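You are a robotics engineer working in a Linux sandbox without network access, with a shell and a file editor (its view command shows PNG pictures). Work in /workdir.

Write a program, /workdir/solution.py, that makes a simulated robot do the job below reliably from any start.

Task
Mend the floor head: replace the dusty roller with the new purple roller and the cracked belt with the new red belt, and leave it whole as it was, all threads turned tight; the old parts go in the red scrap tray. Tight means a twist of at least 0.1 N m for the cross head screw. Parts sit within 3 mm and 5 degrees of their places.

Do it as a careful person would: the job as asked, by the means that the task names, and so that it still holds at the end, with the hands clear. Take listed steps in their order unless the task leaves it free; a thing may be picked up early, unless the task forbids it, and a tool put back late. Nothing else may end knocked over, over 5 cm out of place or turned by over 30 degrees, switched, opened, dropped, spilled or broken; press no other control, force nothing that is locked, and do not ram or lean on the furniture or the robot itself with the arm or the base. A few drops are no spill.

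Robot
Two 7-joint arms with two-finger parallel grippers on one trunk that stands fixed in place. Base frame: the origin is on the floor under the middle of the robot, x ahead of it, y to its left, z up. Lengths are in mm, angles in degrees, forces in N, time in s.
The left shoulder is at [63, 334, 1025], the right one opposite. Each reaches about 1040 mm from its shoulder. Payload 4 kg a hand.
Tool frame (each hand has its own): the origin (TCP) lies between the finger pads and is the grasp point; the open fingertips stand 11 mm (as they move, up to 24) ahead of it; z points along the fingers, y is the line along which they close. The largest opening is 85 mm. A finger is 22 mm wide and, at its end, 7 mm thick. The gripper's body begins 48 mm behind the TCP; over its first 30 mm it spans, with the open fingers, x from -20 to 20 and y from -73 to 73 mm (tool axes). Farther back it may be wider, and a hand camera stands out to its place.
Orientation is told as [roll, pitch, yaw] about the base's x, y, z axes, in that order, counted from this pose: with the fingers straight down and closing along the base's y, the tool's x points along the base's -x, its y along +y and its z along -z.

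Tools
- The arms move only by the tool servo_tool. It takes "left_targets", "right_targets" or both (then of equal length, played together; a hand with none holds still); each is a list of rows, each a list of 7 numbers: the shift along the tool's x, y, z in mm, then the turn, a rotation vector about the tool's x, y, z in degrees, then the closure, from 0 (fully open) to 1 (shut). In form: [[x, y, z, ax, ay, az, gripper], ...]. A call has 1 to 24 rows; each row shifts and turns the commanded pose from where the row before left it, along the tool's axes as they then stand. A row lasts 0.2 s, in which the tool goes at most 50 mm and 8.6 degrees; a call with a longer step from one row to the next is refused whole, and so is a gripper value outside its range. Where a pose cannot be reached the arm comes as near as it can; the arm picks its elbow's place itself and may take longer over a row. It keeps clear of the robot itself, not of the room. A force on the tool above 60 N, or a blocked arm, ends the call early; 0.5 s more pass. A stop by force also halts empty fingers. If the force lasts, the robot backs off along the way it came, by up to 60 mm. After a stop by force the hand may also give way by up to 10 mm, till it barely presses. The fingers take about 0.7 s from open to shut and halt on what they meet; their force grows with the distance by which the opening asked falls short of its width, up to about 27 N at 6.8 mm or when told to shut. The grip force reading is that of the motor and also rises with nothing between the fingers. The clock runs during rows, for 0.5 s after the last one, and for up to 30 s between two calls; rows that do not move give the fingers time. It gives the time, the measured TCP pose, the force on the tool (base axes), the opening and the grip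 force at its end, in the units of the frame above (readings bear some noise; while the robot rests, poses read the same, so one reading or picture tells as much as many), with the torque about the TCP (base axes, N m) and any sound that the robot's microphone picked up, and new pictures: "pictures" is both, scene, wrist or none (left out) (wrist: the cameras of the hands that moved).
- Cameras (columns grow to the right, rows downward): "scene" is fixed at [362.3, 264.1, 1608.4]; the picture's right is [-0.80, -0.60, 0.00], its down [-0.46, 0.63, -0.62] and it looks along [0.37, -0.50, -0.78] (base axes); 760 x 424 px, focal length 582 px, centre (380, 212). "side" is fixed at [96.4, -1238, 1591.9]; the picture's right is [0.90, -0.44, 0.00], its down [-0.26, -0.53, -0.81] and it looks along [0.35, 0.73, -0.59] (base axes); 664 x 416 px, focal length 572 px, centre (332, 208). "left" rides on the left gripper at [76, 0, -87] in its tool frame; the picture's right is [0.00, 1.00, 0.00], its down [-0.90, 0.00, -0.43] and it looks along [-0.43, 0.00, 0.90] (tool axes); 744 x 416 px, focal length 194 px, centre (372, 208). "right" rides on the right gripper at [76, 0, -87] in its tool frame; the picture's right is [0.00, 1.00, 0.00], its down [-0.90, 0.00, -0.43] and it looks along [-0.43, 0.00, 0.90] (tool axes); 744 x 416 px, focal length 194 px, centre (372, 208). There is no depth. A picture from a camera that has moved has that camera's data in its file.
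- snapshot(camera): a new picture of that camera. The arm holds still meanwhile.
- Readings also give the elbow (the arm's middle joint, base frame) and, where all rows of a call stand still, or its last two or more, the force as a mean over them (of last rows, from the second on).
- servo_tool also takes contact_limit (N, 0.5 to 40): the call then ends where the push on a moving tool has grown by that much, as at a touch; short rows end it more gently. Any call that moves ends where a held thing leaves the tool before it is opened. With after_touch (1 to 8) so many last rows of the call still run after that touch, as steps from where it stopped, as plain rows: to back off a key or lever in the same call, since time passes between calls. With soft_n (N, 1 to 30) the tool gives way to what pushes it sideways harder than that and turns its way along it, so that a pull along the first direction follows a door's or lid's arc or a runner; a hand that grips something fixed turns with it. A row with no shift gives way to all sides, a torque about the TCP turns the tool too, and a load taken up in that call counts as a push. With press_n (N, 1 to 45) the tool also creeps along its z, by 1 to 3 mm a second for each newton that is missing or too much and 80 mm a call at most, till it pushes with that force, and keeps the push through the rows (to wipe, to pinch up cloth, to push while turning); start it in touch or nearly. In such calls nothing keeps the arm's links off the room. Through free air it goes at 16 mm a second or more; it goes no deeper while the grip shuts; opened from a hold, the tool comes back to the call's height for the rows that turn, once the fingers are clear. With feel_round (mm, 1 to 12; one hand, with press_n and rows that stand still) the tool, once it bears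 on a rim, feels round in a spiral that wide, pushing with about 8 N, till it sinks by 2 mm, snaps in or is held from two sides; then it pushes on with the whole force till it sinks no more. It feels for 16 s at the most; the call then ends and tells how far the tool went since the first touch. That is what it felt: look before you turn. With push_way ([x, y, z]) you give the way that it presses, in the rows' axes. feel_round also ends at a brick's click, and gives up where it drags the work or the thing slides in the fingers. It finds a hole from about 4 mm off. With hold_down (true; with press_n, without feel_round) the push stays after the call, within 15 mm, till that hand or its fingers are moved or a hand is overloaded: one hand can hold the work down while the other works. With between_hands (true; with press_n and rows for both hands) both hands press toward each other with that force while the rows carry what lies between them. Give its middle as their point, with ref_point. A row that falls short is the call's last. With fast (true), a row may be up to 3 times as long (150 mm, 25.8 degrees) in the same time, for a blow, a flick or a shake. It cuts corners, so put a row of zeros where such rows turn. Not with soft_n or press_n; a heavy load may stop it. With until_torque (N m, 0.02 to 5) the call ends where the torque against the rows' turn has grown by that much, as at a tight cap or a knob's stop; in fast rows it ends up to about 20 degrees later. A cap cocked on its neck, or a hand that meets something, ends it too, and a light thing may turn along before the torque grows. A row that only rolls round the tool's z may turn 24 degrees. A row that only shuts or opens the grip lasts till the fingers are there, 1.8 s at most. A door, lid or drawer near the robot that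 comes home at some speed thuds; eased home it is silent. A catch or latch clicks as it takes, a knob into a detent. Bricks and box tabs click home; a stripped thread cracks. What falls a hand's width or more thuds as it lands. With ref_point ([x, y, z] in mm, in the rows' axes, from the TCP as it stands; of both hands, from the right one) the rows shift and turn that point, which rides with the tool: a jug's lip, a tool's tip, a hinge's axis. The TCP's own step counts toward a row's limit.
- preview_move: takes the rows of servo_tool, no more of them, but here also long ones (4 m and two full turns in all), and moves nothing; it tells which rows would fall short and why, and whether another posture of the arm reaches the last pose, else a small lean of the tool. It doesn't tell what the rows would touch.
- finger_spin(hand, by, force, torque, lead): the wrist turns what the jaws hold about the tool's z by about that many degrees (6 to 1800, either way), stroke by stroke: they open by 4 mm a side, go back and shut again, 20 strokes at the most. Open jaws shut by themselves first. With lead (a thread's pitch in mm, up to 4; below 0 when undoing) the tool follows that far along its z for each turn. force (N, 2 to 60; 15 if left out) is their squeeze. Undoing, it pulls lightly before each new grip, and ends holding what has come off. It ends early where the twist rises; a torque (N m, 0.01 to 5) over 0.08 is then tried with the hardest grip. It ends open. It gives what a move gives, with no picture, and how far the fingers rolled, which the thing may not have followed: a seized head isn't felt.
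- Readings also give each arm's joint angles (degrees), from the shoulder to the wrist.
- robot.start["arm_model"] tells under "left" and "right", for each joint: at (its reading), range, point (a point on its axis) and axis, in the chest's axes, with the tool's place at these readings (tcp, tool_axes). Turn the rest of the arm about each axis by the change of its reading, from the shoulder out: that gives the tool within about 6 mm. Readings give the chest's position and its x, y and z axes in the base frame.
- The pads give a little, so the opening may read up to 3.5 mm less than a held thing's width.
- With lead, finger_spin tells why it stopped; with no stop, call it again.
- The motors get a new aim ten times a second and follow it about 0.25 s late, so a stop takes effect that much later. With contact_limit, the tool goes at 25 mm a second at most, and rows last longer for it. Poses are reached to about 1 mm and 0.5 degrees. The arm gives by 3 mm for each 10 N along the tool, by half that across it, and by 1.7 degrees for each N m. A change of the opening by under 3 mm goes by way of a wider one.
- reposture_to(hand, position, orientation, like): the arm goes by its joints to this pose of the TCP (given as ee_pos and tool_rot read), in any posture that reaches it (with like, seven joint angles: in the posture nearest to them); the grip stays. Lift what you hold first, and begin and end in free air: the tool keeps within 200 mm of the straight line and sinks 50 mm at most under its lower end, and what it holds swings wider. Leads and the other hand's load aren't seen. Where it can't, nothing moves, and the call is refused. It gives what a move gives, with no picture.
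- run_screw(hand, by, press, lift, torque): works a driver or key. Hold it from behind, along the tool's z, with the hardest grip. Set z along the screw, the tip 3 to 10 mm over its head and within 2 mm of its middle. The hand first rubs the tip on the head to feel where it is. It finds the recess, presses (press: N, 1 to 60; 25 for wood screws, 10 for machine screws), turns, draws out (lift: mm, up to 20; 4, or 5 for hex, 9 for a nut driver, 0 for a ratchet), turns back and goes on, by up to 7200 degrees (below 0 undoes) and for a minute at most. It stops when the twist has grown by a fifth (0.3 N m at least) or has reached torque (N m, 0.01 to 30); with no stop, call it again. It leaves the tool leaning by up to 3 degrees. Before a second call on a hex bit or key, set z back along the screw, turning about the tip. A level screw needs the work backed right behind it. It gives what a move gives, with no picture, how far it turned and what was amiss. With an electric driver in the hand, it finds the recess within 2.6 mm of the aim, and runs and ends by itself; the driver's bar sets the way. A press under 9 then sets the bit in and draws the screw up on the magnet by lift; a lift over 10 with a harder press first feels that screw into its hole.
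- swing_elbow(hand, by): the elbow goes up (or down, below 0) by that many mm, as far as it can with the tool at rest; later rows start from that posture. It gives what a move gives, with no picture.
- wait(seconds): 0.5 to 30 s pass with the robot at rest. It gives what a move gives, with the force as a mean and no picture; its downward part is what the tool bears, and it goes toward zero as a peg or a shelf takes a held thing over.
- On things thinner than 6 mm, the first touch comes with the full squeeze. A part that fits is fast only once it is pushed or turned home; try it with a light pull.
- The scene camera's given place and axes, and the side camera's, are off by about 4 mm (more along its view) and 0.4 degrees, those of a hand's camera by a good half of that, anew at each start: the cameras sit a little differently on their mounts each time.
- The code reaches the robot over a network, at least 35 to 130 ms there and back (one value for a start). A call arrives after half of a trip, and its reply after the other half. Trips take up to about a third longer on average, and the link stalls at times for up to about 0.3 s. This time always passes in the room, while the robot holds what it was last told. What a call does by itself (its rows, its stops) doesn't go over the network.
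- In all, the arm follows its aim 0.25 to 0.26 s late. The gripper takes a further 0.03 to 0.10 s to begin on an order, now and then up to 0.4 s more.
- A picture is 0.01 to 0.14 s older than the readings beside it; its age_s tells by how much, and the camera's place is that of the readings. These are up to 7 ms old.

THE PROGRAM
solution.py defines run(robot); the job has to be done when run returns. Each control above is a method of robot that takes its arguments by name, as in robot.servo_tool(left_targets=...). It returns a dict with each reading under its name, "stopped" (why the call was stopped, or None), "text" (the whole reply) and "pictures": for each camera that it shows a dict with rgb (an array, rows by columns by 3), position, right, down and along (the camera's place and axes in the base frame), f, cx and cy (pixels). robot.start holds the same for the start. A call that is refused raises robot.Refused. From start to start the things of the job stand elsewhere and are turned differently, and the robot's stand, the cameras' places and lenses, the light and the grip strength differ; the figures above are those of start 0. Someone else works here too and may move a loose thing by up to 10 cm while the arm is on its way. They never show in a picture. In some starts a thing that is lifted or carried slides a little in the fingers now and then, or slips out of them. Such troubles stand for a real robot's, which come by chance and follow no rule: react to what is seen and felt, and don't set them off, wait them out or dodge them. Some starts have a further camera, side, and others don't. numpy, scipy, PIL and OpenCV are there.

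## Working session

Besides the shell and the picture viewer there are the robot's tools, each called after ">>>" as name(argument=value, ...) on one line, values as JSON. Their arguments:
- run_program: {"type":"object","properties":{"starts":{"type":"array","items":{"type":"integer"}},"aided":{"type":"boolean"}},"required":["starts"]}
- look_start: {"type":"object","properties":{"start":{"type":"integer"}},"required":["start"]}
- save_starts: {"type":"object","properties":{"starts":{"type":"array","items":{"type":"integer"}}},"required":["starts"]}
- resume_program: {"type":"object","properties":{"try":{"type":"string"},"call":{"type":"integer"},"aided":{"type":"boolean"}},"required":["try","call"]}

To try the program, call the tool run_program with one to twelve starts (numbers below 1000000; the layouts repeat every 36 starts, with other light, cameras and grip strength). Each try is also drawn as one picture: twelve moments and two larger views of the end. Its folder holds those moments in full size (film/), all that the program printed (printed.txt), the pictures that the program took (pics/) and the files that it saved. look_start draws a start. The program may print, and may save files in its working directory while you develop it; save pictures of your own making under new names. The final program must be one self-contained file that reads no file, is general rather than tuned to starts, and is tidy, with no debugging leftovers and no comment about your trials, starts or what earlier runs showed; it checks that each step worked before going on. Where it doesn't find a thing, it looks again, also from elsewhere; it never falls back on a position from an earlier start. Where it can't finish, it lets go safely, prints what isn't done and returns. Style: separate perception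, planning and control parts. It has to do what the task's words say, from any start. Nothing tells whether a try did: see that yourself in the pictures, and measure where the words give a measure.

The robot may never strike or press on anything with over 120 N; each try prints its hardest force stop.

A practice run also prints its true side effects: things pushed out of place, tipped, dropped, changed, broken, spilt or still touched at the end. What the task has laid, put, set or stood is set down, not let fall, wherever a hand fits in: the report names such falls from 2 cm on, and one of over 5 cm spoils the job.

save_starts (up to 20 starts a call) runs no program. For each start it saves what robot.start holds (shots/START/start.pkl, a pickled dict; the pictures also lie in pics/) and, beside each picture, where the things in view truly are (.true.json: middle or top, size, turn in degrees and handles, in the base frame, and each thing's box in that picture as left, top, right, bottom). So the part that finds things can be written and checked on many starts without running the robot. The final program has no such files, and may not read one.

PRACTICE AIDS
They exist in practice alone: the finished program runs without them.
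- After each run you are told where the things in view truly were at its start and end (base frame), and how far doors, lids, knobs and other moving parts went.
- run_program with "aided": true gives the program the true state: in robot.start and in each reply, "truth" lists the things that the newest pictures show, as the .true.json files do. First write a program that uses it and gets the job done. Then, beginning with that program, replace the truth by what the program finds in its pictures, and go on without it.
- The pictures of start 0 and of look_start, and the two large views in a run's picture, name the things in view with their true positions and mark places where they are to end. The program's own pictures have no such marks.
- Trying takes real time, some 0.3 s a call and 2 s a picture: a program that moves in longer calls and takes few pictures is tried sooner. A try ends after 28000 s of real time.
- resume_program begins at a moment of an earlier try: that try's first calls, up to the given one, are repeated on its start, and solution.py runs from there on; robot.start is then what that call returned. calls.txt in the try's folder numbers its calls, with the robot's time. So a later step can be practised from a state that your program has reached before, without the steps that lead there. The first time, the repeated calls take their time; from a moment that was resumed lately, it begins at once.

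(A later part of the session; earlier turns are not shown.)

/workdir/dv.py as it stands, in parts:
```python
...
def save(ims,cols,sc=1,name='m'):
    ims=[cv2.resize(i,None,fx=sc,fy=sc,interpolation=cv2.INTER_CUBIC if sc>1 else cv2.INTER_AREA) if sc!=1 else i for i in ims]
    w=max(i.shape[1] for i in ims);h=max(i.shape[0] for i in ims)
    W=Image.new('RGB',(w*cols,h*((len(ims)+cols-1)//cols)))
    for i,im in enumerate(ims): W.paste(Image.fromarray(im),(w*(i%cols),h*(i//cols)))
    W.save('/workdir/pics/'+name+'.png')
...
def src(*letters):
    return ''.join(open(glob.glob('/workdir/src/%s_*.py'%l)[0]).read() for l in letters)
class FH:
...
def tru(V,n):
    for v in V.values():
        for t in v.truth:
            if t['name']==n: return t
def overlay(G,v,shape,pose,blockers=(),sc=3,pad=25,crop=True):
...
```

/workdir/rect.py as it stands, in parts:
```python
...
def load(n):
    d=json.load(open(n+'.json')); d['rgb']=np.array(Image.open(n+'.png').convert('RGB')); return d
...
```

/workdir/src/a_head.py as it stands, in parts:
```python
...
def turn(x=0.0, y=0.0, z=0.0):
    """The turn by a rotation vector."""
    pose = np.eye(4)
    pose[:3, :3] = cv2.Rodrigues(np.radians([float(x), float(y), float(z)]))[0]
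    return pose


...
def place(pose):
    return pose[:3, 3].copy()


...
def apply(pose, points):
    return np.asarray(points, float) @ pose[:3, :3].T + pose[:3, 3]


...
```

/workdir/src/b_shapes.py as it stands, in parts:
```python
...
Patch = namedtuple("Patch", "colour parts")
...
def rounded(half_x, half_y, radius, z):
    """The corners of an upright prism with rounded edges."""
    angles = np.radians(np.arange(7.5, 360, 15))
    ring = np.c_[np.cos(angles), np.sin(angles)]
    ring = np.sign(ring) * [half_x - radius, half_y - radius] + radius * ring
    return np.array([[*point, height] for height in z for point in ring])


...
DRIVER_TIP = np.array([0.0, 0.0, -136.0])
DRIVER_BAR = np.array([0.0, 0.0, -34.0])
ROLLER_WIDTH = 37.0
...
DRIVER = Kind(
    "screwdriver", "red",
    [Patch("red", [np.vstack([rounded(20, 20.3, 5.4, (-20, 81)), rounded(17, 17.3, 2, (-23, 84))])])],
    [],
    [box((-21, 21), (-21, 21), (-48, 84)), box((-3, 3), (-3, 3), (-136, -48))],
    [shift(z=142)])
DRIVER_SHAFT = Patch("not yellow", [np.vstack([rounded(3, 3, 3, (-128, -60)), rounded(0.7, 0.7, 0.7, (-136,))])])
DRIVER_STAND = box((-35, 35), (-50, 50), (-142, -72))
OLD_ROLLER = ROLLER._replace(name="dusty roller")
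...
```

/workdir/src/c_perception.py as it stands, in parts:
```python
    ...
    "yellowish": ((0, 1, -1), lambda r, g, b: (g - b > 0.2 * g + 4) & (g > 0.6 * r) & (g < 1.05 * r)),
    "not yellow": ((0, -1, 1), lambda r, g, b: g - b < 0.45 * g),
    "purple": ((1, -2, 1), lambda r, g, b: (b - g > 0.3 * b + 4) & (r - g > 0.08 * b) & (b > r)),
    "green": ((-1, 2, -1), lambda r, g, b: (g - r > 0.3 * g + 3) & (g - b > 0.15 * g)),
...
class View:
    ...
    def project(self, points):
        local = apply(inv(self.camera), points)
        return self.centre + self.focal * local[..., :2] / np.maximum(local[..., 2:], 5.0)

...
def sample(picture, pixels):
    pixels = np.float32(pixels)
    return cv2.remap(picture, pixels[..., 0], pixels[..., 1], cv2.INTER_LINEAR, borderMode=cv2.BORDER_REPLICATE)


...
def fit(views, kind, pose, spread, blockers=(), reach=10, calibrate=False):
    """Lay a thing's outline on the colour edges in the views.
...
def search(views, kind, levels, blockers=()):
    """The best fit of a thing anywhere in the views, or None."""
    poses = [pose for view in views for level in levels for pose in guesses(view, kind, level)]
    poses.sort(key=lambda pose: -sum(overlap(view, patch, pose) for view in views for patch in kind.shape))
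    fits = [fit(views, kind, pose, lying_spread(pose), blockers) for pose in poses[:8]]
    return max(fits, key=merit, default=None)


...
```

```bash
            tool = (shift(*focus) @ turn(lean_x, lean_y) @ turn(z=yaw) @ DOWN
                    @ shift(*-CAMERA_ON_HAND) @ shift(z=-reach))
            if within_reach(hand.side, tool):
                self.travel(hand, tool, FULL_OPENING)
                views.append(self.look(hand))
        found = fit(views, HEAD, head, (20, 20, 20, 0, 0, 5), calibrate=True)
        if found.share < 0.6:
            raise Setback("the pictures of the floor head do not agree")
        return found.pose

    def size_up(self):
        """Find the head and the things about it, and tie both cameras to it."""
        self.left.move(shift(z=max(1050 - self.left.aim[2, 3], 0)) @ self.left.aim, REST["left"])
        views = []
        for stops in SURVEYS:
            views += self.survey(stops)
            found = search(views, HEAD, range(610, 860, 25))
            if convincing(found):
                break
        else:
            raise Setback("the floor head is not to be seen")
        self.bench = Bench(found.pose)
        self.spot(DRIVER, views)
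        self.bench = Bench(self.calibrate(self.right, found.pose, views))
        self.bench.map_table(views)
        for kind in (DRIVER, TRAY, ROLLER, BELT):
            self.spot(kind, views)
        self.withdraw(self.right)
        fix = shift(*(place(self.bench.head) - place(self.calibrate(self.left, self.bench.head))))
        self.left.base_fix, self.left.aim = fix @ self.left.base_fix, fix @ self.left.aim
        self.withdraw(self.left)

    # ---- screws

    def take_driver(self):
        if not self.right.load:
            self.take(DRIVER, driver_grasps)
            if self.driver_home is None:
                self.driver_home = self.right.load_pose
                self.bench.fixtures += moved([DRIVER_STAND], self.driver_home)
            self.lift(self.right, 90)

    def driver_at(self, point):
        """The tool pose that holds the driver upright with its tip at a point of the head's frame."""
        return self.right.holding_at(self.bench.head @ shift(*(point - DRIVER_TIP)))

    def gauge_driver(self):
        """The shaft shows well against the yellow cover."""
        self.travel(self.right, self.driver_at(apply(COVER_SEAT, (-50, -12, 30))))
        self.gauge()

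    def push_way_bar(self):
        """The left fingertips push the bar's green end in while the right hand holds the driver out to them."""
        driver = self.bench.head @ shift(-65, 118, 216) @ turn(z=80)
        self.travel(self.right, self.right.holding_at(driver))
        self.gauge()
        bar = shift(*apply(self.right.load_pose, DRIVER_BAR)) @ attitude(driver)
        far, near, home = (bar @ shift(x=gap) @ turn(y=75) @ DOWN @ shift(z=-FINGERTIP) for gap in (130, 40, 5))
        self.left.move(far, near, opening=0)
        self.left.move(home, pace=2, touch=4, settle=0)
        self.driving_in = "click" in self.link.reply["text"]
        self.left.move(far, REST["left"])
        if not self.driving_in:
            raise Setback("the driver's way bar did not click over")

    def run_screw(self, point, inward):
        """Set the bit on a screw and press, which runs the driver; tell whether the screw went all the way."""
        hand = self.right
        self.travel(hand, self.driver_at(point + (0, 0, 22)))
        hand.home_in(self.driver_at(point + (0, 0, 9 if inward else 4)), pace=8)
        hand.shove(z=-14, pace=2, touch=2, settle=0)
        heights = []
        for _ in range(12):
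            hand.press(10, 4)
            heights.append(apply(inv(self.bench.head) @ hand.load_pose, DRIVER_TIP)[2] - point[2])
            note(np.round(apply(inv(self.bench.head) @ hand.load_pose, DRIVER_TIP) - point, 1))
        hand.shove(z=22, pace=5)
        return True

    def turn_screws(self, inward):
        self.take_driver()
        if inward and not self.driving_in:
            self.push_way_bar()
        for number, point in enumerate(SCREW_HEADS):
            for offset in ((0, 0, 0), (1.5, 0, 0), (-1.5, 0, 0), (0, 1.2, 0), (0, -1.2, 0)):
                if self.tight[number] != inward:
                    self.gauge_driver()
                    if self.run_screw(point + offset, inward):
                        self.tight[number] = inward
            if self.tight[number] != inward:
                raise Setback("a screw does not turn")

    def return_driver(self):
        hand = self.right
        for x, y in ((0, 0), (2, 0), (-2, 0), (0, 2), (0, -2), (4, 0), (-4, 0)):
            self.gauge_driver()
            target = hand.holding_at(self.driver_home @ shift(x, y))
            self.travel(hand, shift(z=85) @ target)
            hand.home_in(shift(z=72) @ target)
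            hand.shove(z=-74, pace=4, touch=4, settle=0)
            if hand.pose[2, 3] < target[2, 3] + 4:
                return self.let_go(hand, gap=30, back=70)
            hand.move(shift(z=85) @ target, pace=8)
        raise Setback("the screwdriver does not go into its stand")

    # ---- taking apart

    def take_off(self, kind, seat, grasps):
        """Lift a part off the head and leave it on the table."""
        if not self.right.load:
            if self.bench.pose(kind) is None:
                self.bench.note(kind, self.bench.head @ seat)
            self.take(kind, grasps)
            self.lift(self.right, 55 if kind is COVER else 30)
        self.gauge()
        self.set_down(self.parking(kind, self.right.load.grip))

    def scrap(self, spot, gap):
        """Lay the right hand's load in the tray."""
        tray = self.find(TRAY)
        self.set_down(tray @ turn(z=0 if tray[0, 0] > 0 else 180) @ spot, gap)

    def scrap_belt(self):
        """Hook a fingertip into the narrow gap behind the old belt, pinch the belt and pull it off its pulleys."""
        hand, head = self.right, self.bench.head

        def fingertip_at(y, z, lean=0):
            return head @ shift(1, y, z) @ turn(x=-lean) @ shift(0, 8, FINGERTIP) @ turn(z=180) @ DOWN

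        if not hand.load:
            self.travel(hand, fingertip_at(112, 20, 25), 16)
            hand.move(fingertip_at(112, -12, 25), pace=3, touch=4)
            hand.move(fingertip_at(116, -12, 25), fingertip_at(116, -12), pace=2, swing=3, touch=15)
            hand.move(fingertip_at(116, -33), pace=3, touch=15)
            hand.move(fingertip_at(114, -33), opening=0)
            hand.grip(OLD_BELT, head @ shift(y=3) @ BELT_SEAT, 9)
            hand.move(fingertip_at(128, -33), pace=2, touch=15)
            self.lift(hand, 50)
        self.scrap(shift(0, 30, 4) @ BELT.rests[1], 7)

    def scrap_roller(self):
        """No fingers fit beside the old roller: the left hand raises it by its pulley and the right takes over."""
        left, right, head = self.left, self.right, self.bench.head
        if not right.load:
            middle = head @ shift(-38, 13, 6) @ turn(x=14) @ turn(z=90) @ DOWN @ shift(z=-16)
            pulley = head @ shift(-38, 117, -20) @ turn(x=-35) @ turn(z=90) @ DOWN @ shift(z=-16)
            self.travel(right, shift(y=-40) @ middle @ shift(z=-80), 50)
            self.travel(left, pulley @ shift(z=-60), 42)
            left.move(pulley, pace=4, touch=5)
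            left.grip(OLD_ROLLER, head @ ROLLER_SEAT, 31)
            left.shove(0, -4, 52, pace=3, touch=25)
            right.move(middle @ shift(z=-60))
            right.move(middle, pace=4, touch=5)
            right.grip(OLD_ROLLER, head @ shift(-38, 13, 6) @ turn(x=14) @ shift(y=-11), ROLLER_WIDTH)
            left.release(45)
            left.move(left.aim @ shift(z=-70), pace=15)
            self.withdraw(left)
            self.lift(right, 50)
        self.scrap(shift(-13, -18, 22.5) @ turn(z=-90), 7)

    # ---- putting together

    def seated(self, kind, seat):
        """Tell whether a part is seen to sit in its place."""
        off = inv(self.bench.head @ seat) @ self.find(kind)
        note("seated", kind.name, place(off), rotvec(off))
        return norm(place(off)) < 2.3

    def fit_roller(self):
        hand, seat = self.right, self.bench.head @ ROLLER_SEAT
        if not hand.load:
            self.take(ROLLER, roller_grasps)
            self.lift(hand, 40)
        self.travel(hand, hand.holding_at(shift(z=55) @ seat))
        self.gauge()
        level, roll = unrolled(hand.load_pose)
        hand.load = hand.load._replace(grip=inv(hand.pose) @ level @ turn(y=roll))
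        hand.home_in(hand.holding_at(shift(z=36) @ seat), pace=8)
        hand.shove(z=-20, pace=1.5, touch=1.5, settle=0)
        hand.press(4, 12, soft_n=1)
        if hand.load_pose[2, 3] > seat[2, 3] + 23:
            hand.shove(z=25, pace=5)
            raise Setback("the new roller's ends missed their slots")
        self.let_go(hand, gap=3.3)
        if not self.seated(ROLLER, ROLLER_SEAT):
            raise Setback("the new roller is not down in its slots")

    def fit_belt(self):
        hand, seat = self.right, self.bench.head @ BELT_SEAT
        if not hand.load:
            self.take(BELT, belt_grasps)
            self.lift(hand, 40)
        if hand.load.grip[2, 2] > 0:
            hand.load = hand.load._replace(grip=hand.load.grip @ turn(x=180))
        self.travel(hand, hand.holding_at(seat @ shift(0, 16, 45)))
        self.travel(self.left, seat @ shift(50, 85, 70) @ turn(x=-55) @ DOWN, FULL_OPENING)
        self.gauge(self.left)
        hand.move(hand.holding_at(seat @ shift(0, 16, 45)))
        hand.move(hand.holding_at(seat @ shift(0, 16, 0)), pace=4, touch=4)
        for x, z in ((0, 0), (0, 1), (0, -1), (1, 0), (-1, 0), (1, 1), (-1, -1), (1, -1), (-1, 1), (0, 2), (0, -2)):
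            self.gauge(self.left)
            hand.home_in(hand.holding_at(seat @ shift(x, 14, z)))
            hand.shove(*seat[:3, 1] * -14.5, pace=1.5, touch=3)
            off = place(inv(seat) @ hand.load_pose)
            note("belt", off)
            if off[1] < 2:
                break
            hand.shove(*seat[:3, 1] * (14 - off[1]), pace=3)
        else:
            raise Setback("the new belt does not go onto its pulleys")
        self.bench.note(BELT, hand.load_pose)
        hand.load = None
        hand.shove(*seat[:3, 1] * 2, opening=13.5, settle=4)
        hand.shove(z=50, pace=4)
        self.withdraw(self.left)
        if not self.seated(BELT, BELT_SEAT):
            raise Setback("the new belt is not home on its pulleys")

    def put_on(self, kind, seat, grasps):
        """Bring a parked part back and let it find its place under a light, yielding push."""
        hand, target = self.right, self.bench.head @ seat
        if not hand.load:
            self.take(kind, grasps)
            self.lift(hand, 30)
        aside, height = (3.5, 60) if kind is COVER else (0, 35)
        self.travel(hand, hand.holding_at(target @ shift(0, aside, height)))
        self.gauge()
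        hand.home_in(hand.holding_at(target @ shift(0, aside, height - 10)))
        hand.shove(z=28 - height, pace=3, touch=3)
        hand.home_in(hand.holding_at(target @ shift(z=15)), pace=2)
        hand.shove(z=-17, pace=2, touch=3, settle=0)
        hand.press(8, 10, soft_n=1)
        note("put", place(inv(target) @ hand.load_pose))
        if hand.load_pose[2, 3] > target[2, 3] + 1.6:
            hand.shove(z=height, pace=4)
            raise Setback(f"the {kind.name} did not go down into its place")
        self.let_go(hand)
        if not self.seated(kind, seat):
            raise Setback(f"the {kind.name} is not in its place")

    def steps(self):
        return [
            ("find the floor head", self.size_up),
            ("undo the screws", lambda: self.turn_screws(inward=False)),
            ("put the screwdriver aside", self.return_driver),
            ("take off the sole plate", lambda: self.take_off(PLATE, PLATE_SEAT, plate_grasps)),
            ("take off the belt cover", lambda: self.take_off(COVER, COVER_SEAT, cover_grasps)),
            ("scrap the cracked belt", self.scrap_belt),
            ("scrap the dusty roller", self.scrap_roller),
            ("fit the new roller", self.fit_roller),
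            ("fit the new belt", self.fit_belt),
            ("put the belt cover back", lambda: self.put_on(COVER, COVER_SEAT, cover_grasps)),
            ("put the sole plate back", lambda: self.put_on(PLATE, PLATE_SEAT, plate_grasps)),
            ("tighten the screws", lambda: self.turn_screws(inward=True)),
            ("put the screwdriver back", self.return_driver),
            ("take the hands clear", lambda: self.withdraw(self.right))]


EOF
cat > src/x_dev.py <<'EOF'

# ---------------- dev only
import pickle as _pk, time as _tm, traceback as _tb, base64 as _b64
np.set_printoptions(precision=1, suppress=True, linewidth=200)
_D=dict(n=0,views=[],truth=None,job=None)
def note(*a):
    with open('log.txt','a') as f: print(*a,file=f)
_ask=Link.ask
def _ask2(self,control,**k):
    try: r=_ask(self,control,**k)
    except Setback as e: note('REFUSED',control,e); raise
    _D['n']+=1
    if control=='snapshot':
        _D['truth']=r.get('truth'); _D['pic']=r['pictures'][k['camera']]
    elif control=='preview_move':
        if 'every row is in reach' not in r['text']: note(_D['n'],'preview',r['text'][:160].replace('\n',' '))
    else:
        s='left' if 'left_targets' in k else 'right'
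        ex=[l for l in r['text'].split('\n') if not l.startswith(('left_','right_','chest','t:','right joints allow','stops so','left joints allow'))]
        ex=' / '.join(ex).replace("the force on the tool changed by as much as was asked; the commanded pose now lies on the row's line, as far along as the tool got",'touch')[:200]
        f=lambda v:','.join('%g'%x for x in v)
        note(_D['n'],s[0],len(k.get(s+'_targets',[])),''.join(o[0] for o in k if 'targets' not in o),f(r[s+'_ee_pos']),' ',f(r[s+'_tool_rot']),'F',f(r[s+'_contact_force']),'M',f(r[s+'_moment']),'w',r[s+'_gripper_width'],ex)
    return r
Link.ask=_ask2
_look=Handler.look
def _look2(self,hand,at=None):
    v=_look(self,hand,at); p=dict(_D['pic']); i=len(_D['views']); _D['views'].append(0)
    cv2.imwrite('v%03d.png'%i,p.pop('rgb')[...,::-1])
    with open('views.pkl','ab') as f: _pk.dump(dict(pic=p,side=hand.side,mount=hand.mount_fix,base=hand.base_fix,blockers=[tuple(b) for b in v.blockers],truth=_D['truth'],right=self.right.pose,left=self.left.pose,grip=self.right.load.grip if self.right.load else None,head=self.bench.head if self.bench else None),f)
    note(_D['n'],'VIEW',i,hand.side); return v
Handler.look=_look2
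_NAMES={'sole plate':'grey sole plate','belt cover':'yellow belt cover','new roller':'purple roller','new belt':'red belt','screwdriver':'electric cross screwdriver','scrap tray':'scrap','dusty roller':'dusty roller','cracked belt':'cracked'}
def _tru(kind):
    return ' ; '.join(' '.join(str(t[k]).replace('.0,',',').replace('.0]',']') for k in ('centre','yaw','tilt','pivot','axis') if t.get(k) is not None) for t in _D['truth'] or [] if t['name'].startswith(_NAMES[kind.name]))
_REF={'sole plate':(-30.5,8,6),'belt cover':(0,-2.5,-13),'new roller':(0,13,0),'dusty roller':(0,13,0),'screwdriver':(0,0,-136)}
def _ps(kind,P): return '%s %s'%(apply(P,_REF.get(kind.name,(0,0,0))),rotvec(P))
_spot=Handler.spot
def _spot2(self,kind,views):
    r=_spot(self,kind,views); note('SPOT',kind.name,_ps(kind,self.bench.pose(kind)) if r else None,'| T',_tru(kind)); return r
Handler.spot=_spot2
_fit=fit
def fit(*a,**k):
    r=_fit(*a,**k); _D['fit']=r; return r
_gauge=Handler.gauge
def _gauge2(self,*a,**k):
    g=self.right.load.grip; K=self.right.load.kind
    try: return _gauge(self,*a,**k)
    finally:
        if self.right.load:
            d=inv(g)@self.right.load.grip; note('GAUGE',K.name,_ps(K,self.right.load_pose),'d',place(d),rotvec(d),'%.2f %d'%_D['fit'][1:],'| T',_tru(K))
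Handler.gauge=_gauge2
_KINDS={k.name:k for k in list(globals().values()) if isinstance(k,Kind)}
def _state(job):
    S={k:v for k,v in vars(job).items() if k not in('link','left','right','bench')}
    H={h.side:dict(vars(h),link=None,load=h.load and (h.load.kind.name,*h.load[1:])) for h in (job.left,job.right)}
    B=job.bench and dict(vars(job.bench),things={n:p for n,(k,p) in job.bench.things.items()},fixtures=[tuple(b) for b in job.bench.fixtures])
    return dict(S=S,H=H,B=B,n=_D['n'])
def _restore(job,st):
    vars(job).update(st['S']); _D['n']=st['n']
    for h in (job.left,job.right):
        d=st['H'][h.side]; vars(h).update(d,link=job.link,load=d['load'] and Load(_KINDS[d['load'][0]],*d['load'][1:]))
    B=st['B']; job.bench=Bench(B['head']); vars(job.bench).update(B,things={n:(_KINDS[n],p) for n,p in B['things'].items()},fixtures=[Box(*b) for b in B['fixtures']])
def run(robot):
    job=Job(robot); t0=_tm.time(); out=[]
    if _STATE: _restore(job,_pk.loads(_b64.b64decode(_STATE)))
    for i,(name,step) in list(enumerate(job.steps()))[_FIRST:_LAST]:
        _pk.dump(_state(job),open('state%d.pkl'%i,'wb')); note('STEP',i,name,'call',_D['n'],'t',job.link.reply['t'],'real %.0f'%(_tm.time()-t0))
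        for k in range(_TRIES):
            try:
                if k: job.recover()
                step(); break
            except Setback as e: note('SETBACK',e); out.append('%d:%s'%(i,str(e)[:60]))
            except Exception: note('CRASH',_tb.format_exc()); print(out,_tb.format_exc()[-500:]); return
        else: print('FAILED',name,out); return
    _pk.dump(_state(job),open('state%d.pkl'%(i+1),'wb')); note('END real %.0f'%(_tm.time()-t0)); print('ok',out)
EOF
cat > mk.py <<'EOF'
import sys,base64,pickle,glob
from dv import src
# mk.py last tries [rundir first]
last=int(sys.argv[1]); tries=int(sys.argv[2]); st=None; first=0
if len(sys.argv)>3:
    first=int(sys.argv[4]); d=glob.glob(f'runs/{sys.argv[3]}*')[0]; b=open(f'{d}/state{first}.pkl','rb').read(); st=base64.b64encode(b).decode(); print('resume',d[5:],'call',pickle.loads(b)['n'])
open('solution.py','w').write(src(*'abcdefx')+f'\n_STATE={st!r}\n_FIRST={first};_LAST={last};_TRIES={tries}\n')
compile(open('solution.py').read(),'s','exec')
EOF
python - <<'EOF'
p='/workdir/src/c_perception.py'; s=open(p).read()
s=s.replace('''def bare_table(''','''def locate(views, kind, table, blockers, last):
    """The pose of a thing that lies about, or None; last is where it was last known to be."""
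    fits = [search(views, kind, [table], blockers)]
    if last is not None:
        fits.append(fit(views, kind, last, (10, 10, 10, 3, 3 * (kind is not ROLLER), 5), blockers))
    found = max(filter(convincing, fits), key=merit, default=None)
    if found is None:
        return None
    if kind is DRIVER:
        return fit(views, kind, shift(*place(found.pose)), (10, 10, 5, 0, 0, 0), blockers).pose
    return rolled(views, found.pose) if kind is ROLLER else found.pose


def bare_table(''')
s=s.replace('''def blobs(''','''def convincing(found):
    return found is not None and found.share > 0.5 and found.count > 50


def blobs(''')
open(p,'w').write(s)
EOF
python mk.py 14 1
```

```text
(no output)
```

>>> run_program(starts=[26], aided=true)

```text
start 26: the program ran to its end; ended at 280 s after 158 calls; force stops 0; side effects: fh sole is still touched; picture: runs/032_start26/film.png
truly, at the start (base frame, mm): purple roller middle [552.0, -248.0, 743.0], turned -90.0 degrees; red belt middle [584.0, -435.0, 741.0], turned -90.0 degrees; yellow belt cover middle [685.0, -146.0, 767.0], turned -90.0 degrees; grey sole plate middle [685.0, -263.0, 786.0], turned -90.0 degrees; dusty roller middle [647.0, -253.0, 760.0], turned -90.0 degrees; scrap top [658.0, -570.0, 724.0], turned -90.0 degrees; electric cross screwdriver middle [829.0, -460.0, 879.0], turned -90.0 degrees; red scrap tray middle [658.0, -570.0, 732.0], turned -90.0 degrees; yellow bristle strip middle [610.0, -725.0, 785.0], turned -90.0 degrees
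truly, at the end (base frame, mm): purple roller middle [552.0, -248.0, 743.0], turned -90.0 degrees; red belt middle [584.0, -435.0, 741.0], turned -90.0 degrees; yellow belt cover middle [685.0, -146.0, 767.0], turned -90.0 degrees; grey sole plate middle [685.0, -263.0, 786.0], turned -90.0 degrees; cross head screw middle [693.0, -188.0, 781.0], turned -86.0 degrees; cross head screw middle [693.0, -354.0, 786.0], turned 66.0 degrees; cross head screw middle [741.0, -205.0, 786.0], turned 111.0 degrees; cross head screw middle [741.0, -340.0, 781.0], turned -90.0 degrees; dusty roller middle [647.0, -253.0, 760.0], turned -90.0 degrees; scrap top [658.0, -570.0, 724.0], turned -90.0 degrees; leaflet middle [897.0, -170.0, 868.0], turned -89.0 degrees; way bar (green end pushed in: it drives in; red: o middle [833.0, -459.0, 828.0], slid to -5.0 (shut -5.0, open 5.0); electric cross screwdriver shaft middle [828.0, -460.0, 775.0], turned to 21992.7 degrees (shut 0.0, open 360.0); electric cross screwdriver middle [828.0, -457.0, 879.0], turned -90.0 degrees; red scrap tray middle [658.0, -570.0, 732.0], turned -90.0 degrees; blue mailer right inner wall middle [560.0, 381.0, 721.0], turned to 0.0 degrees (shut 90.0, open 0.0)
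truly, parts that move: blue mailer right inner wall turns from 90 (shut) to 0 (open) degrees: 0 at the start, 0 to 0 on the way, 0 at the end; blue mailer right wall top turns from 90 (shut) to 0 (open) degrees: 0 at the start, 0 to 0 on the way, 0 at the end; blue mailer right front ear turns from 90 (shut) to 0 (open) degrees: -0 at the start, -0 to -0 on the way, -0 at the end; blue mailer right outer wall turns from 90 (shut) to 0 (open) degrees: -0 at the start, -0 to -0 on the way, -0 at the end; blue mailer right back ear turns from 90 (shut) to 0 (open) degrees: 0 at the start, 0 to 0 on the way, 0 at the end; blue mailer front wall turns from 90 (shut) to 0 (open) degrees: 0 at the start, 0 to 0 on the way, 0 at the end; way bar (green end pushed in: it drives in; red: o slides from -5 (shut) to 5 (open) mm: -5 at the start, -5 to -5 on the way, -5 at the end; electric cross screwdriver shaft turns from 0 (shut) to 360 (open) degrees: 0 at the start, 0 to 21992.7 on the way, 21992.7 at the end
FAILED take off the sole plate ['3:the sole plate is stuck']
```

```bash
cd /workdir; tail -3 runs/032_start26/calls.txt | cut -c1-100; grep -E "^(STEP|SPOT|GAUGE|SETB)" runs/032_start26/log.txt | cut -c1-230; awk '/^\[/{print $0; next} / pp /{printf "%s F %s M %s ", $1,$8,$10}' runs/032_start26/log.txt | awk 'NR%12==1||NR%12==2||NR%12==4||NR%12==6||NR%12==7||NR%12==8||NR%12==0'
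```

```text
156 277.1 s servo_tool
157 278.4 s servo_tool
158 279.8 s servo_tool
STEP 0 find the floor head call 0 t 0.0 real 0
SPOT screwdriver [ 829.7 -460.4  725.7] [-0.  0.  0.] | T 
SPOT screwdriver [ 827.8 -460.5  725. ] [-0.  0.  0.] | T [829, -460, 879] -90.0 0
SPOT scrap tray [ 656.8 -570.3  719.2] [  0.  -0. 180.] | T -90.0
SPOT new roller [ 550.7 -248.6  742.7] [-0.   0.5  0.1] | T [552, -248, 743] -90.0 0
SPOT new belt [ 582.9 -435.4  740.8] [ 0. -0. -1.] | T [584, -435, 741] -90.0 2
STEP 1 undo the screws call 29 t 70.4 real 100
SPOT screwdriver [ 827.5 -460.6  725.1] [ 0.  0. -0.] | T [829, -460, 879] -90.0 0 ; [828, -460, 775] [828, -460, 726] [0.01, 0, 1]
GAUGE screwdriver [ 632.1 -155.7  809.9] [ 0.3 -0.5  0.2] d [-2.5 -0.8  0.9] [ 0.3 -0.6  0.1] 0.59 125 | T [635, -156, 963] -90.0 0 ; [635, -155, 859] [634, -155, 810] [0, 0, 1]
GAUGE screwdriver [ 627.4 -155.8  803. ] [-0.2  2.3 -0.1] d [ 0.2 -0.3 -0.1] [-0.2  1.8 -0.1] 0.60 136 | T [638, -154, 956] -91.0 3 ; [633, -155, 852] [631, -155, 803] [0.05, 0.01, 1]
GAUGE screwdriver [ 637.5 -162.5  803. ] [-0.5 -0.8 -0.3] d [ 0.6 -0.1  0.4] [ 0.3 -1.1  0. ] 0.53 120 | T [639, -160, 956] -90.0 1 ; [640, -161, 853] [640, -162, 803] [-0.01, 0.01, 1]
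GAUGE screwdriver [ 631.  -154.7  800.7] [0.1 0.8 0.1] d [-0.5 -0.1 -2.4] [-0.1  0.3 -0. ] 0.64 146 | T [637, -154, 954] -90.0 1 ; [635, -154, 850] [634, -154, 801] [0.02, 0, 1]
STEP 2 put the screwdriver aside call 121 t 211.2 real 494
GAUGE screwdriver [ 636.2 -160.3  803.2] [-0.1 -1.4 -0. ] d [-0.   0.1  0.4] [ 0.4 -1.9  0.1] 0.58 132 | T [636, -159, 956] -90.0 1 ; [637, -159, 852] [638, -160, 803] [-0.01, 0, 1]
GAUGE screwdriver [ 630.8 -160.2  806.1] [-0.7  0.4 -0.1] d [-0.2 -0.1 -0. ] [0.1 0.1 0. ] 0.58 132 | T [636, -157, 959] -90.0 2 ; [633, -159, 855] [632, -160, 806] [0.02, 0.02, 1]
GAUGE screwdriver [ 634.5 -159.4  807.4] [-0.5  0.3 -0. ] d [ 0.3 -0.1 -0.2] [ 0.  -0.2  0. ] 0.58 131 | T [639, -157, 960] -90.0 2 ; [637, -158, 856] [635, -159, 807] [0.03, 0.01, 1]
STEP 3 take off the sole plate call 146 t 259.7 real 624
SPOT sole plate [ 683.6 -264.1  784.8] [0.3 1.7 0. ] | T [685, -263, 786] -90.0 0
SETBACK the sole plate is stuck
49 F -0.6,0,4.5 M 0.01,0.08,-0.07 [ 1.3  0.9 -2.8]
50 F -1.4,0.7,9.1 M 0.01,0.21,-0.04 [ 1.6  0.8 -1.7]
52 F -2.2,-0.2,7.9 M 0.07,0.23,-0.05 [1.5 0.7 1.4]
54 F -0.4,0.5,6.8 M 0.03,0.06,-0.02 [2.  0.5 1.6]
55 F -0.3,0.2,7.6 M 0.05,0.03,-0.01 [2.  0.5 1.6]
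56 F -0.1,-0.5,8 M 0.05,0.06,-0.02 [2.  0.5 1.6]
60 F 0,0,6.2 M 0.02,0.04,0.01 [2.  0.4 1.6]
69 F 2.8,1.5,-1.1 M -0.19,-0.24,-0.05 [ 3.4  1.5 -3.9]
70 F 0.7,3.6,8.1 M 0.35,-0.05,-0.03 [ 1.9  5.8 -4.2]
72 F -0.7,2.4,6.9 M 0.36,0,-0.01 [ 1.3  5.8 -4.3]
74 F 0.2,0.9,7.7 M 0.29,0.07,0.04 [ 1.3  5.5 -4.3]
75 F -0.6,1.5,7 M 0.25,0.09,0 [ 1.3  5.9 -4.3]
76 F -1.6,2,7.7 M 0.27,0.02,0.02 [ 1.3  5.8 -4.3]
80 F -0.3,2.8,6.5 M 0.33,0.06,0.02 [ 1.   5.7 -4.3]
89 F -1,0.2,4.7 M -0.09,0.13,0.01 [ 0.8  0.1 -3. ]
90 F -1.7,-0.1,8.5 M -0.06,0.22,-0.01 [ 1.1  0.3 -1.8]
92 F -0.2,-1,7.3 M -0.03,0.05,-0.02 [2.2 0.4 1.1]
94 F 0.1,0,7.4 M -0.06,-0.01,-0.05 [2.3 0.2 1.4]
95 F -0.3,0.2,7.3 M -0.06,-0.02,-0.01 [2.3 0.3 1.4]
96 F -0.5,-0.3,6.5 M -0.07,0.04,0 [2.3 0.3 1.4]
100 F -0.3,-0.7,7.6 M -0.06,0.02,-0.03 [2.3 0.2 1.3]
109 F 0.5,0.5,5.9 M 0.1,-0.12,0.03 [ 3.5  1.  -0. ]
110 F -0.4,2.9,6.7 M 0.34,-0.14,0 [ 3.   3.9 -3.9]
112 F -0.9,2.3,8.3 M 0.36,-0.01,-0.02 [ 1.8  4.8 -4. ]
114 F 0.5,2.6,7 M 0.23,0.09,-0.05 [ 1.6  4.9 -3.9]
115 F -0.1,2.5,7.8 M 0.36,-0.05,0.01 [ 1.7  4.6 -3.9]
116 F 0.2,2.9,4.6 M 0.29,-0.14,-0.01 [ 2.6  2.8 -3.8]
120 F -1.1,2.2,7.6 M 0.42,0.14,0.05 [ 1.7  4.  -3.8]
```

```bash
cd /workdir && cat >> dv.py <<'EOF'
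def runviews(G,run):
    d=glob.glob(f'/workdir/runs/{run}*')[0] if not glob.glob(f'/workdir/runs/{run}') else f'/workdir/runs/{run}'; f=open(d+'/views.pkl','rb'); out=[]
    while True:
        try: r=pickle.load(f)
        except EOFError: return out
        h=FH(); h.mount_fix=r['mount']; h.base_fix=r['base']; p=dict(r['pic'],rgb=cv2.imread(d+'/v%03d.png'%len(out))[...,::-1].copy())
        v=G['View'](p,h,[G['Box'](*b) for b in r['blockers']]); v.raw=p['rgb']; v.truth=r['truth']; v.r=r; v.tool=r['right']; out.append(v)
EOF
grep -E "VIEW|GAUGE" runs/032_start26/log.txt | grep -B1 GAUGE | grep VIEW | tr '\n' ' '; cat > t10.py <<'EOF'
from dv import *
exec(src(*'abc')); G=globals()
V=runviews(G,'032'); K=DRIVER._replace(shape=DRIVER.shape+[DRIVER_SHAFT]); ims=[]
for v in [v for v in V if v.r['grip'] is not None][:3]:
    F=fit([v],K,v.tool@v.r['grip'],(3,.7,6,.3,4,.5),reach=14); ims.append(overlay(G,v,K.shape,F.pose,sc=4))
save(ims,3)
EOF
python t10.py
```

```text
43 VIEW 15 right 63 VIEW 16 right 83 VIEW 17 right 103 VIEW 18 right 123 VIEW 19 right 131 VIEW 20 right 139 VIEW 21 right 
```

View /workdir/pics/m.png

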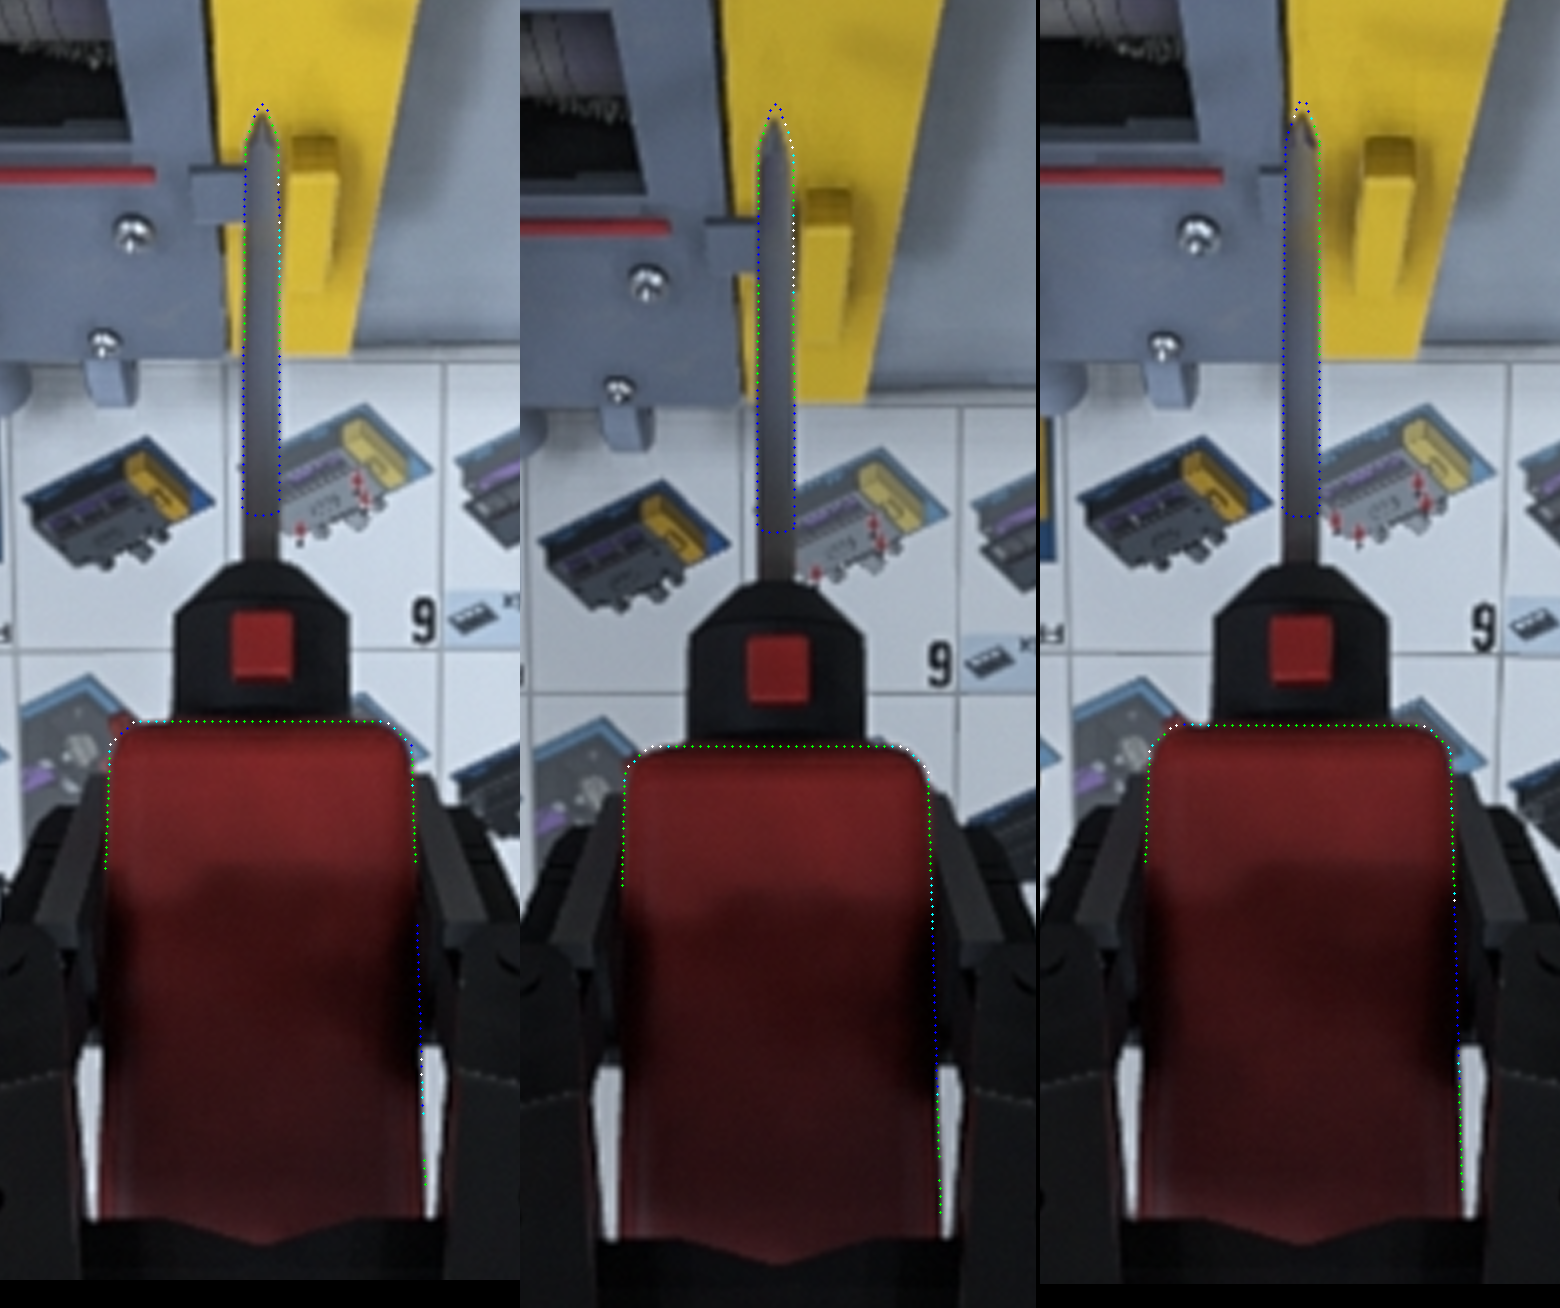

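```bash
cd /workdir && cat > ed.py <<'EOF'
import glob
def rep(l,*pairs):
    p=glob.glob('/workdir/src/%s_*.py'%l)[0]; s=open(p).read()
    for a,b in zip(pairs[::2],pairs[1::2]):
        assert s.count(a)==1,(s.count(a),a); s=s.replace(a,b)
    open(p,'w').write(s)
def fn(l,name,text):
    import re
    p=glob.glob('/workdir/src/%s_*.py'%l)[0]; s=open(p).read()
    m=re.search(r'^( *)def %s\('%name,s,re.M); n=len(m.group(1))
    e=re.compile(r'\n+(?= {0,%d}[^\s])|\n+\Z'%n).search(s,m.end())
    t=text.strip('\n'); s=s[:m.start()]+t+s[e.start():] if t else s[:m.start()]+s[e.end():]
    open(p,'w').write(s)
EOF
python - <<'EOF'
from ed import *
rep('b','''DRIVER_SHAFT = Patch("not yellow", [np.vstack([rounded(3, 3, 3, (-128, -60)), rounded(0.7, 0.7, 0.7, (-136,))])])\n''','')
rep('c','''    "not yellow": ((0, -1, 1), lambda r, g, b: g - b < 0.45 * g),\n''','',
'def locate(','''def aimed_by_bit(view, pose):
    """Swing the held driver's pose about its grip till the bit is where it shows against the yellow cover."""
    along, across = np.meshgrid(np.arange(-13, 22, 0.1), np.arange(-8, 8.1, 0.2), indexing="ij")
    rgb = sample(view.rgb, view.project(apply(pose, DRIVER_TIP + np.dstack([along, across, 0 * along]))))
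    yellow = (rgb[..., 1] - rgb[..., 2]) / (rgb[..., 1] + 1)
    steel = yellow < 0.6 * np.percentile(yellow, 70)
    widths = steel.sum(1)
    full = np.median(widths[-50:])
    narrow = np.flatnonzero(widths < full / 2)
    if not 15 < full < 50 or not len(narrow):
        return None
    x, y = along[narrow[-1], 0] - BIT_POINT, across[narrow[-1]:][steel[narrow[-1]:]].mean()
    return pose @ turn(*np.degrees(np.array([-y, x]) / DRIVER_TIP[2]))


def locate(''')
rep('b','DRIVER_BAR =','BIT_POINT = 0.0\nDRIVER_BAR =')
EOF
cat > t10.py <<'EOF'
from dv import *
import sys
exec(src(*'abc')); G=globals()
for run in sys.argv[1:]:
  V=runviews(G,run); H=V[-1].r['head']; off=place(H)-[685,-268 if H[1,3]>-290 else -318,780]; print(off)
  for v in [v for v in V if v.r['grip'] is not None]:
    t=tru({0:v},'electric cross screwdriver shaft'); P=v.tool@v.r['grip']
    if not t or norm(apply(P,DRIVER_TIP)-t['pivot'])>15: continue
    F=fit([v],DRIVER,P,(.1,.5,6,0,0,0),reach=14); P=aimed_by_bit(v,F.pose)
    print(P is not None and apply(P,DRIVER_TIP)-off-t['pivot'],'%.2f %d'%F[1:])
EOF
python t10.py 032
```

```text
[-1.01 -0.69 -0.59]
False 0.81 57
False 0.72 84
False 0.75 85
[ 4.31 -0.34  0.38] 0.75 90
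False 0.73 88
False 0.79 96
False 0.76 93
```

```bash
cd /workdir && cat > t11.py <<'EOF'
from dv import *
exec(src(*'abc')); G=globals()
V=runviews(G,'032'); ims=[]
for v in [v for v in V if v.r['grip'] is not None][:7]:
    P=fit([v],DRIVER,v.tool@v.r['grip'],(.1,.5,6,0,0,0),reach=14).pose
    along, across = np.meshgrid(np.arange(-13, 22, 0.1), np.arange(-8, 8.1, 0.1), indexing="ij")
    ims.append(sample(v.raw, v.project(apply(P, DRIVER_TIP + np.dstack([along, across, 0 * along])))))
save(ims,7)
EOF
python t11.py
```

```text
(no output)
```

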